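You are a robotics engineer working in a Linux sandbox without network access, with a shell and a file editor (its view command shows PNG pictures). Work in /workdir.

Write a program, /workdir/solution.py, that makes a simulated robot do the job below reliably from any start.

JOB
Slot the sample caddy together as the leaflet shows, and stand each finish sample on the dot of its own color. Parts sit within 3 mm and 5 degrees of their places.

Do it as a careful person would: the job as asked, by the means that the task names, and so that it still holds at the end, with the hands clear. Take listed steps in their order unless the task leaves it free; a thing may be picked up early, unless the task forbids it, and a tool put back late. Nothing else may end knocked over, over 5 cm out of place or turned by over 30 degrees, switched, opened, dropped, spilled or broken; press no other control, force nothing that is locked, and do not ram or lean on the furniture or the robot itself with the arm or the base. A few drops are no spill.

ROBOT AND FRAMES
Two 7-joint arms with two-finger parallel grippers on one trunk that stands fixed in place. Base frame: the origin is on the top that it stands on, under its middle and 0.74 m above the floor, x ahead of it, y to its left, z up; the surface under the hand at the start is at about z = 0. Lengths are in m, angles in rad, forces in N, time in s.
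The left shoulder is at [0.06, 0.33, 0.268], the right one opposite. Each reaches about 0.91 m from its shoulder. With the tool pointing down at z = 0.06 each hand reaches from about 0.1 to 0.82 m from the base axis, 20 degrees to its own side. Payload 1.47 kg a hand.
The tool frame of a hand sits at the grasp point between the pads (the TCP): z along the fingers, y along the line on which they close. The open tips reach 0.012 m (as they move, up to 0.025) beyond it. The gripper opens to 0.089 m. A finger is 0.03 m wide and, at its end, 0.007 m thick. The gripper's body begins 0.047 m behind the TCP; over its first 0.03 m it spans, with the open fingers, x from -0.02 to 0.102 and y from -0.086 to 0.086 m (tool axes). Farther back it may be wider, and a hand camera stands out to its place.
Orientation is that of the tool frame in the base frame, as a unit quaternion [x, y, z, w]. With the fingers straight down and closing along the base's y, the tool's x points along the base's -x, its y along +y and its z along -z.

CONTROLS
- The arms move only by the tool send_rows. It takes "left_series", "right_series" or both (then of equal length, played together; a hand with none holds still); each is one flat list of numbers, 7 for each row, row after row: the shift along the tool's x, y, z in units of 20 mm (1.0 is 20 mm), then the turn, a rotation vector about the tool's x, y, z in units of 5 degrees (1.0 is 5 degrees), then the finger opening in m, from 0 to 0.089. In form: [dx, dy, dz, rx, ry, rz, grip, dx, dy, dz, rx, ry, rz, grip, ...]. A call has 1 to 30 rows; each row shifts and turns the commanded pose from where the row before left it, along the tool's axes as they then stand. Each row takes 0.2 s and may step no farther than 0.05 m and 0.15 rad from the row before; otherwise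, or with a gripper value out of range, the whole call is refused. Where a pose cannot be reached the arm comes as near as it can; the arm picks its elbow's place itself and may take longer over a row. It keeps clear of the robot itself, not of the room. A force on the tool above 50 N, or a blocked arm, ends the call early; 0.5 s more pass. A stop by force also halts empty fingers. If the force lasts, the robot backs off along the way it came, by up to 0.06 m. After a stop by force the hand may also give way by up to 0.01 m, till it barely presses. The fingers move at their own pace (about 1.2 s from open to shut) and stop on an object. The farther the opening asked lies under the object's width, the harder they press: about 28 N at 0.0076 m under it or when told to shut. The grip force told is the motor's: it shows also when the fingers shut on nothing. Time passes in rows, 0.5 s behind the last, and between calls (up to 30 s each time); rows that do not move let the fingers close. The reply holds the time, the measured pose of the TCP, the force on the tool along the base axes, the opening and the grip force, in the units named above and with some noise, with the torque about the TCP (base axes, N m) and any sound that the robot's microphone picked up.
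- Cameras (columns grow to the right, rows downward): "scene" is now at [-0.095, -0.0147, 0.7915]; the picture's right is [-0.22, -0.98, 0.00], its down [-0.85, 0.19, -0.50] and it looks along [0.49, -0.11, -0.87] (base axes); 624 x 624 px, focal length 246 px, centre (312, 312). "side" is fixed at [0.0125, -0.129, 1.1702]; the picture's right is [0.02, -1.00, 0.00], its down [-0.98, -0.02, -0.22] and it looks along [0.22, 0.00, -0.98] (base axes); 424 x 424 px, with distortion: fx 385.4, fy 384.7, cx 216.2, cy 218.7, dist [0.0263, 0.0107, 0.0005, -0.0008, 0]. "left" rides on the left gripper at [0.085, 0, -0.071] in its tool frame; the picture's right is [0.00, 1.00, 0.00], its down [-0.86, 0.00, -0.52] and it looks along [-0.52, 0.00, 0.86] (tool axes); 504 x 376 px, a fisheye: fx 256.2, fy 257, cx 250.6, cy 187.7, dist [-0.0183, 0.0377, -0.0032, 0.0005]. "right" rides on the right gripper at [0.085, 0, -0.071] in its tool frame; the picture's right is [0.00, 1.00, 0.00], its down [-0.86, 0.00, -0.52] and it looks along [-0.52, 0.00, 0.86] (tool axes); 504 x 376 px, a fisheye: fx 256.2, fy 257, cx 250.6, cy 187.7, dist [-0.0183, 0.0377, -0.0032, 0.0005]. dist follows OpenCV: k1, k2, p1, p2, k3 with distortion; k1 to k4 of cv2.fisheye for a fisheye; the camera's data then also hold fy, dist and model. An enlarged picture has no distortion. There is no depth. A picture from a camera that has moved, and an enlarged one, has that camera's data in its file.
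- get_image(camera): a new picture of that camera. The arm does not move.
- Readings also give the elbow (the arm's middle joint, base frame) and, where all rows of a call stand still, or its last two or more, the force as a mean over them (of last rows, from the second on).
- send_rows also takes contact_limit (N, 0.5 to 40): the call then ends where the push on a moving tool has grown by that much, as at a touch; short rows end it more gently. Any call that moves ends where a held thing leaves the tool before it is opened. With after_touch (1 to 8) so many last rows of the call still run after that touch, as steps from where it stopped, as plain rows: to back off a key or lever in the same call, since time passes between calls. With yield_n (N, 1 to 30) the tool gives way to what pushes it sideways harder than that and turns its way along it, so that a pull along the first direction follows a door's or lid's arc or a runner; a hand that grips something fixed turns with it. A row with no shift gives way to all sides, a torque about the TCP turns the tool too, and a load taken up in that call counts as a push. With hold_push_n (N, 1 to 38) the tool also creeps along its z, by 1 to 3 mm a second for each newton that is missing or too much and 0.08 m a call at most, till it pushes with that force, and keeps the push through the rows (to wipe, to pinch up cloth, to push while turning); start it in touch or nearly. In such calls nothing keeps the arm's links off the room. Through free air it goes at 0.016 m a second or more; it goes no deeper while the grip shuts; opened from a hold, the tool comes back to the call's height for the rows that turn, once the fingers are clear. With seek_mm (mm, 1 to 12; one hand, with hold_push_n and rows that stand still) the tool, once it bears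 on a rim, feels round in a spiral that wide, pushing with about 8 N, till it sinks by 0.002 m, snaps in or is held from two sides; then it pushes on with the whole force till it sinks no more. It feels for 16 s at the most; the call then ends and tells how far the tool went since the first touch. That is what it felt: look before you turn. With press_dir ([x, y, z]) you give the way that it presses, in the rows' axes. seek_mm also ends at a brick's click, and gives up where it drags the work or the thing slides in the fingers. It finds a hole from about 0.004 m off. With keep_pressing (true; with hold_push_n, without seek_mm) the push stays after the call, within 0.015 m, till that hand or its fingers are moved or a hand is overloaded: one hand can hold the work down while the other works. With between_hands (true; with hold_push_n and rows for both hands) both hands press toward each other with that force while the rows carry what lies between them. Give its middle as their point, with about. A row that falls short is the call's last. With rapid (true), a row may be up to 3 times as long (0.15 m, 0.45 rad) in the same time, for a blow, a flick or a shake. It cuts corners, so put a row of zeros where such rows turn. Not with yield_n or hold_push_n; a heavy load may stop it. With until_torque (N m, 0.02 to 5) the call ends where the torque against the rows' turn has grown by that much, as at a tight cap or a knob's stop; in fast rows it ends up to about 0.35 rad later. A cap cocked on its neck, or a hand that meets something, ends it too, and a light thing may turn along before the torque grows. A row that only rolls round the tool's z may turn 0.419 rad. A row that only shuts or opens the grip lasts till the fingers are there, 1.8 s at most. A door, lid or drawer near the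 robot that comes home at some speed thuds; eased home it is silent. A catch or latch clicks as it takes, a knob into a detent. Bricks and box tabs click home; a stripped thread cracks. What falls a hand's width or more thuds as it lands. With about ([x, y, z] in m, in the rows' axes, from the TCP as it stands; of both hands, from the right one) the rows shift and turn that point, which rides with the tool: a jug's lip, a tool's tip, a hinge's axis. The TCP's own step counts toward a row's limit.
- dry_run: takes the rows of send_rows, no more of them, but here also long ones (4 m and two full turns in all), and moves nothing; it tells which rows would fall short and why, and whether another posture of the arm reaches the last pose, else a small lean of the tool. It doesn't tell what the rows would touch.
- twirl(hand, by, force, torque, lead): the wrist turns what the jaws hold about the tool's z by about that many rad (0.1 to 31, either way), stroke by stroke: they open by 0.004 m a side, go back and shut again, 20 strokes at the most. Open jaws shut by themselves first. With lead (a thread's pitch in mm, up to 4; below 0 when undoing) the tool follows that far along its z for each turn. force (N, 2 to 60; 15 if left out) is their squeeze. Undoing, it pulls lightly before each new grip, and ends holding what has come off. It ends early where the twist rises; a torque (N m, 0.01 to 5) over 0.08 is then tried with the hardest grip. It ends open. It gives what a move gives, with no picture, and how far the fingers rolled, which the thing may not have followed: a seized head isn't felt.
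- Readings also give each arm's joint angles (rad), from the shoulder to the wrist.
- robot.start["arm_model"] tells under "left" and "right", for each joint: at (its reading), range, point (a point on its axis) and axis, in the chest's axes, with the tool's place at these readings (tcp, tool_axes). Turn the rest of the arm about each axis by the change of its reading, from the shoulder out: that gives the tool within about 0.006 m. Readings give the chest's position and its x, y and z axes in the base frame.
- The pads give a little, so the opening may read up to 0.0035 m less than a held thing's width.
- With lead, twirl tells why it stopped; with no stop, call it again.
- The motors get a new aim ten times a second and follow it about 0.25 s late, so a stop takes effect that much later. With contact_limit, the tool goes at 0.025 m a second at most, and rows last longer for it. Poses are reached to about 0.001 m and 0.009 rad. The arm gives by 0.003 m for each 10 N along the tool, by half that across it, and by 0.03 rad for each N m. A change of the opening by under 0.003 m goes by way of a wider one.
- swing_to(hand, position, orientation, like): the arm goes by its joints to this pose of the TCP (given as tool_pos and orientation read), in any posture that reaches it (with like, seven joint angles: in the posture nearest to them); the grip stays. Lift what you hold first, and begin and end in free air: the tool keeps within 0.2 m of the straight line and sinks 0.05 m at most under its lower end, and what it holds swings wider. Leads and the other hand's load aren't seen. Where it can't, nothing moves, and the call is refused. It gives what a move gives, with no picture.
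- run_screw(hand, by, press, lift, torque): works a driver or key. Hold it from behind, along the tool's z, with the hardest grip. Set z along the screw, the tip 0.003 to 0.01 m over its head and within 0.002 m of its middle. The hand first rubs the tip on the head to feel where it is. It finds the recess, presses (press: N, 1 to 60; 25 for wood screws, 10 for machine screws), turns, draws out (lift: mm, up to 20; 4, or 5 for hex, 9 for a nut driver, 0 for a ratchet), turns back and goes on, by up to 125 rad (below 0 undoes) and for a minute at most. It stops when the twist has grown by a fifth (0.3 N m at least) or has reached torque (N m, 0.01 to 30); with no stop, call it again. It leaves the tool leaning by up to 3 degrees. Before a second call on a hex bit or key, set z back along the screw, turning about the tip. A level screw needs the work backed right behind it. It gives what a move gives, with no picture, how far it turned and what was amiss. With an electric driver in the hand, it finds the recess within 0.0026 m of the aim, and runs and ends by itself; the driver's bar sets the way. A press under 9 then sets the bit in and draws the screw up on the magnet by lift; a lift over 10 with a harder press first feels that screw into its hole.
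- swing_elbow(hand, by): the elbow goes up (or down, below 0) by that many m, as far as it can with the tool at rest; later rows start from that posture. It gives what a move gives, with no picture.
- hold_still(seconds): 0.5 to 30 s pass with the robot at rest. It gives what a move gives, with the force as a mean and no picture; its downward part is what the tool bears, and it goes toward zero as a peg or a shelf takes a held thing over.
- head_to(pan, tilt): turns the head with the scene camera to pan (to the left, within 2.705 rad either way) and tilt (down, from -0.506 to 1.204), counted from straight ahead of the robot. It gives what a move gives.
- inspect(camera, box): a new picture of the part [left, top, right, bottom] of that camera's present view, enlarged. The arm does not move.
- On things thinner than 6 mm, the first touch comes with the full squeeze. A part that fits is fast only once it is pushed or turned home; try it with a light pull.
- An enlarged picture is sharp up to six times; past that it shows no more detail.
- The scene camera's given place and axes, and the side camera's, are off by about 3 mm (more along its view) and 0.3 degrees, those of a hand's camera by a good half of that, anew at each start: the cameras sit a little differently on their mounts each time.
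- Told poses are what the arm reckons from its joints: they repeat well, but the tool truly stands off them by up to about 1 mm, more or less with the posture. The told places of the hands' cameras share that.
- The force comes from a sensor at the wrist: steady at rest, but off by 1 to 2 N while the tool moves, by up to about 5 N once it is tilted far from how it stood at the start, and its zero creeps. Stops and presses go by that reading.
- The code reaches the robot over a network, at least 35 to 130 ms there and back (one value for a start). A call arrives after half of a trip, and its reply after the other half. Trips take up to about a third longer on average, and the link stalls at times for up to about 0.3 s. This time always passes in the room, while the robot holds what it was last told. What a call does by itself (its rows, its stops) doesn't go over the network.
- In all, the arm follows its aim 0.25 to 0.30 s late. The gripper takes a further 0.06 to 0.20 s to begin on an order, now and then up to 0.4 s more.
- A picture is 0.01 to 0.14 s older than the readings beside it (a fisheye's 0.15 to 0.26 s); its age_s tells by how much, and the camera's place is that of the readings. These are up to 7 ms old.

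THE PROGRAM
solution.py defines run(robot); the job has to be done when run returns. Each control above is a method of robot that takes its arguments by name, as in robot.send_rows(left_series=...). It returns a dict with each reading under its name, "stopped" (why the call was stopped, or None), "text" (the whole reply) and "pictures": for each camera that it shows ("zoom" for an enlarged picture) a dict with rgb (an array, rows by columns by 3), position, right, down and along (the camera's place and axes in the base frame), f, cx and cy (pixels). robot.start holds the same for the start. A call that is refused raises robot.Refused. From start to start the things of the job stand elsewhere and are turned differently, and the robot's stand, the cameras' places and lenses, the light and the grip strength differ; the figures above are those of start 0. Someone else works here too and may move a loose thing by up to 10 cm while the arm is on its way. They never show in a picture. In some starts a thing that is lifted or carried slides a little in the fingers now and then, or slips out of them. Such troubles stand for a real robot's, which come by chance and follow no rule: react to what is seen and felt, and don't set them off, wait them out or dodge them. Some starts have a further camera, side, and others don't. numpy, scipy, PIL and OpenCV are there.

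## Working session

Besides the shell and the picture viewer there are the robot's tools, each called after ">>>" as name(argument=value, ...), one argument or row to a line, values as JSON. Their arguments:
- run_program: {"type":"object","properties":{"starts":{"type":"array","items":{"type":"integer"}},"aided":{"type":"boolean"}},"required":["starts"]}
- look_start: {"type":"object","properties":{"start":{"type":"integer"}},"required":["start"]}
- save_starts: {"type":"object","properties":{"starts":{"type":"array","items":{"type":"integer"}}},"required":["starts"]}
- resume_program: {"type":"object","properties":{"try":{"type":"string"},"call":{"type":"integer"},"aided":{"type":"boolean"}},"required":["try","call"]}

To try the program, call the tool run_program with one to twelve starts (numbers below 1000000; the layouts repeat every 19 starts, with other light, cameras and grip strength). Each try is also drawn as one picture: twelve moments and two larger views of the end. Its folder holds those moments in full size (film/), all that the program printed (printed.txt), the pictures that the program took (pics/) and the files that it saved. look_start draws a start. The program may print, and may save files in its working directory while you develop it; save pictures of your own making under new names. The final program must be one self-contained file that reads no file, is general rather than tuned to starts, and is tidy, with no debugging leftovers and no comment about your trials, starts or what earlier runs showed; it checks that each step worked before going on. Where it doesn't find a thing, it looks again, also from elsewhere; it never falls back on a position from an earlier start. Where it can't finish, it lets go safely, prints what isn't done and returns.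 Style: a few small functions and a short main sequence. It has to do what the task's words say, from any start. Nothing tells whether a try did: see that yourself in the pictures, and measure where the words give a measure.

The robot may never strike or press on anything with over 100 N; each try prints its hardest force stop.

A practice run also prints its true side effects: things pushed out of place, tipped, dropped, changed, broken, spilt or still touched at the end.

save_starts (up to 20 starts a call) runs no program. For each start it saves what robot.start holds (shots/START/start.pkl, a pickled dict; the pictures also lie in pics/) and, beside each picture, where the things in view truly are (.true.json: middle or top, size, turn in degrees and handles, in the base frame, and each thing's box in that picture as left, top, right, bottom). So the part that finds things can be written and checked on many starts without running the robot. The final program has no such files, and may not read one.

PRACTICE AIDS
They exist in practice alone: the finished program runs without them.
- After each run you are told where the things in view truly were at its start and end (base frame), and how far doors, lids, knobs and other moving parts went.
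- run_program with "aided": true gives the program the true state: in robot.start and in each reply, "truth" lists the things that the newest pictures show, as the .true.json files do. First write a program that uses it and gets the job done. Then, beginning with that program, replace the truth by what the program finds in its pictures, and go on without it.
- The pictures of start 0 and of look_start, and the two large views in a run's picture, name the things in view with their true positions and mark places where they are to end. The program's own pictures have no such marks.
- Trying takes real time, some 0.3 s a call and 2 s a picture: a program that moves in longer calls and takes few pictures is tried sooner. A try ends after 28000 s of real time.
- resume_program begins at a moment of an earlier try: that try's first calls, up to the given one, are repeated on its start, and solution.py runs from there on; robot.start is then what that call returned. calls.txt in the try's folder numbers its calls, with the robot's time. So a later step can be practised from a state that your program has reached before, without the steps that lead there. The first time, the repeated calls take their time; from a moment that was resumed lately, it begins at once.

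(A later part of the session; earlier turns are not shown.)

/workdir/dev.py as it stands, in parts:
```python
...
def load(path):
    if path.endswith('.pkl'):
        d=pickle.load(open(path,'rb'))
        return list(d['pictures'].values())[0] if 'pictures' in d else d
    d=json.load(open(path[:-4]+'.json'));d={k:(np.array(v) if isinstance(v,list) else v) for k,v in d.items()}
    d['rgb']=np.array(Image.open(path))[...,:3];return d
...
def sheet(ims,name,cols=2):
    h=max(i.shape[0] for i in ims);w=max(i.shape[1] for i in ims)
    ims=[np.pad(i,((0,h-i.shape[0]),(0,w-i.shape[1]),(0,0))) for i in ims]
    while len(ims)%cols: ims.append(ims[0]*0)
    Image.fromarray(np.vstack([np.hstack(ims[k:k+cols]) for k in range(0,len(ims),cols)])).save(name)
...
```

View /workdir/view/a.png

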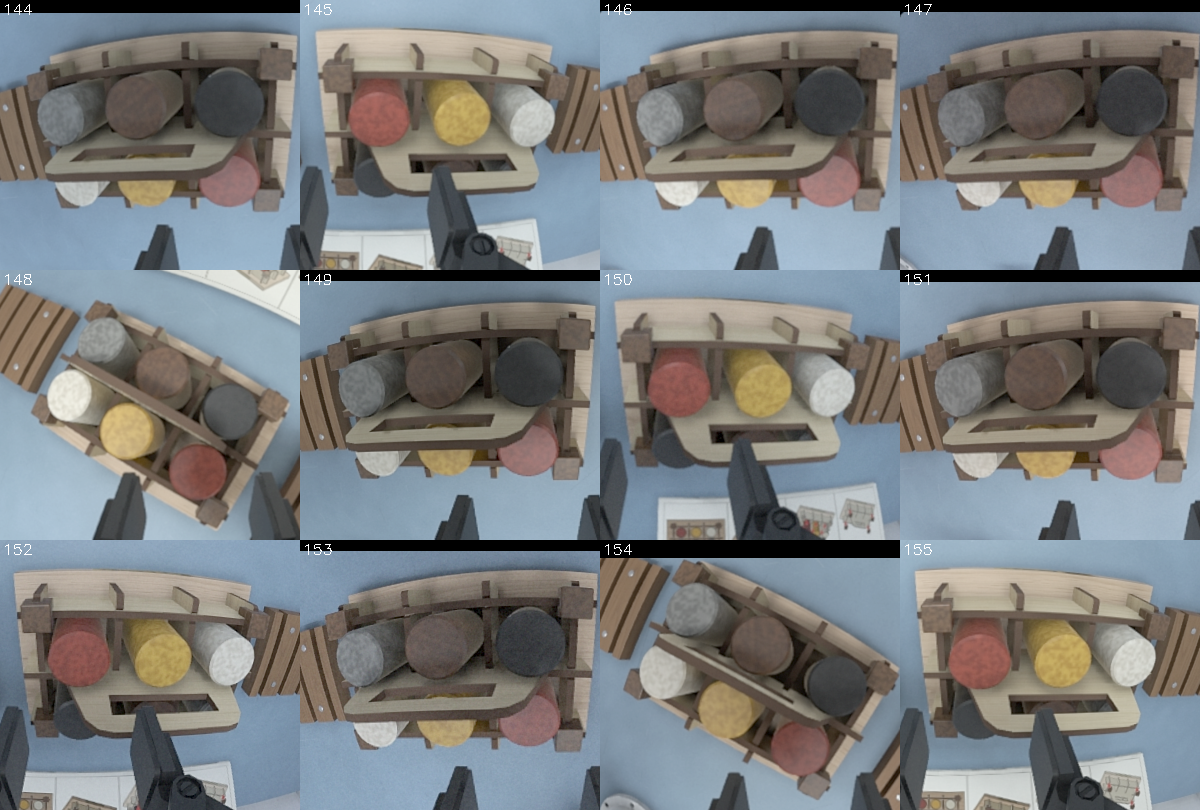

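```bash
cd /workdir && python3 - <<'E'
import re,glob
M=dict(send_rows='r',swing_to='s',hold_still='',get_image='G',inspect='Z')
for s in range(144,156):
    L=[l.split() for l in open(f'runs/039_start{s}/calls.txt')]
    seq=[(int(l[0]),M[l[3]]) for l in L if M.get(l[3])]
    t=''.join(c for _,c in seq)
    pat=re.compile(r's+rGr{1,2}Grrrs+GZrGZr{3,9}GZ')
    pos=0;out=[];n=0
    for m in pat.finditer(t):
        if m.start()>pos and pos>0: out.append(f'[after {n} #{seq[pos][0]}-{seq[m.start()][0]} {t[pos:m.start()]}]')
        pos=m.end();n+=1
    print(s,'clean carries',n,*out,'tail',t[pos:])
E
```

```text
144 clean carries 17 tail s
145 clean carries 17 tail s
146 clean carries 17 tail s
147 clean carries 17 tail s
148 clean carries 17 tail s
149 clean carries 17 [after 13 #368-378 srGrGrrr] tail s
150 clean carries 17 tail s
151 clean carries 17 [after 10 #299-320 srGrGrrrsGZrGZrrr] tail s
152 clean carries 18 [after 7 #229-245 ssrGrGrrrrsrG] [after 16 #471-475 rGZ] [after 17 #500-538 ssrGrGrrrssrGsrGrGrrrssGZrGZrrr] tail s
153 clean carries 17 [after 10 #309-320 sssrGrGrr] tail s
154 clean carries 18 [after 9 #273-289 ssrGrGrrrrsrG] [after 11 #340-356 ssrGrGrrrssrG] [after 17 #513-517 rGZ] tail s
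155 clean carries 17 tail s
```

```bash
cd /workdir && python3 - <<'E'
import glob,numpy as np,cv2,dev
EV=[(149,368,386),(151,299,330),(152,229,252),(152,500,545),(153,309,328),(154,273,296),(154,340,362)]
rows=[]
for s,a,b in EV:
    L=[l.split() for l in open(f'runs/039_start{s}/calls.txt')]
    calls=[(int(l[0]),l[3]) for l in L if l[3] in('get_image','inspect')]
    fs=sorted([f for f in glob.glob(f'runs/039_start{s}/pics/*.png') if not f.split('/')[-1].startswith('000')],key=lambda f:int(f.split('/')[-1].split('_')[0]))
    if len(fs)!=len(calls): print(s,len(fs),len(calls))
    row=[]
    for (n,k),f in zip(calls,fs):
        if a<=n<=b and k=='get_image':
            im=cv2.resize(dev.load(f)['rgb'],(220,164),interpolation=cv2.INTER_AREA);cv2.putText(im,f'{s} #{n}',(20,14),0,0.45,(255,0,0),1);row.append(im)
    row=(row+[row[0]*0]*8)[:8];rows+=row
dev.sheet(rows,'view/a.png',8)
E
```

```text
(no output)
```

View /workdir/view/a.png

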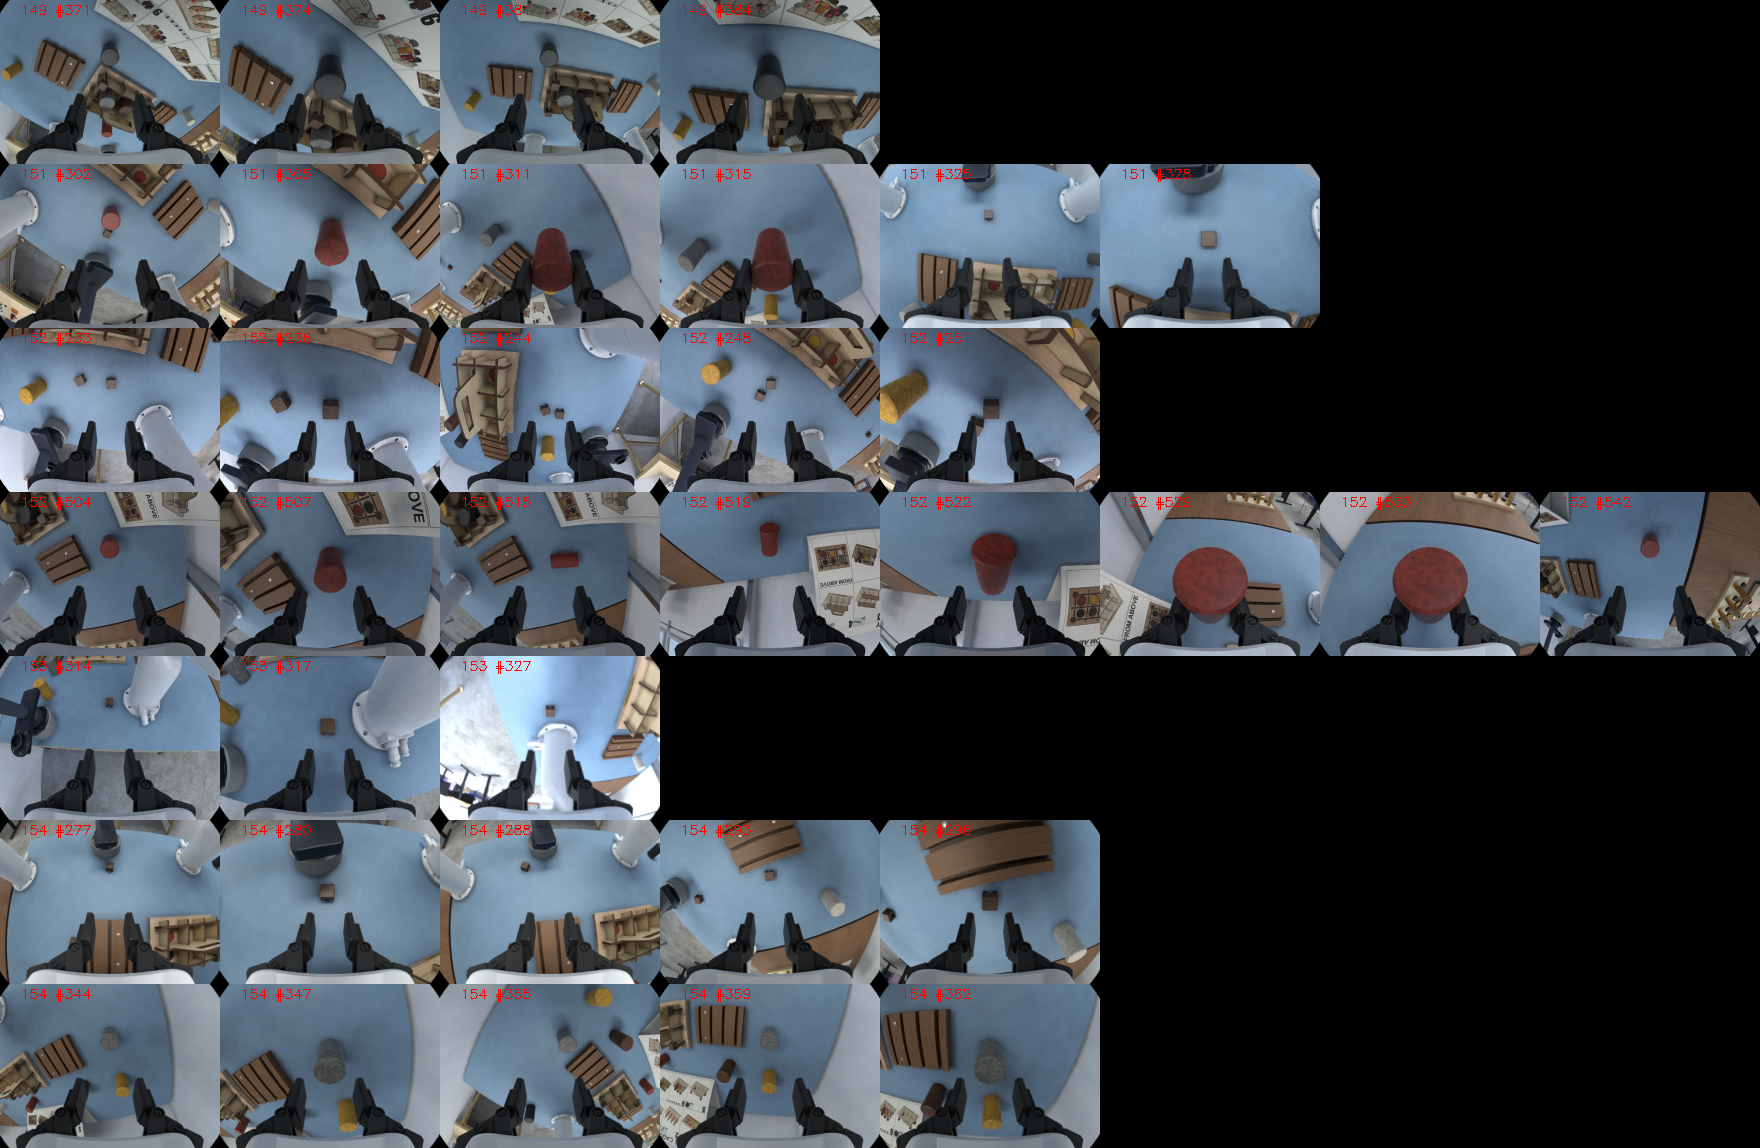

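```bash
cd /workdir && md5sum solution.py runs/039_start155/solution.py && wc -l solution.py && grep -nE "open\(|pickle|truth|print\(|import " solution.py
```

```text
8e07df68daafdef2d5eea24683126557  solution.py
8e07df68daafdef2d5eea24683126557  runs/039_start155/solution.py
1824 solution.py
7:import copy
8:import itertools
9:from contextlib import suppress
10:from dataclasses import dataclass, field, replace
12:import cv2
13:import numpy as np
14:from scipy import ndimage
15:from scipy.optimize import linear_sum_assignment
16:from scipy.sparse.csgraph import dijkstra
17:from scipy.spatial.transform import Rotation
1821:        print(f"Stopped: {failure}. Not placed: {', '.join(place.shape.name for place in places)}.")
```

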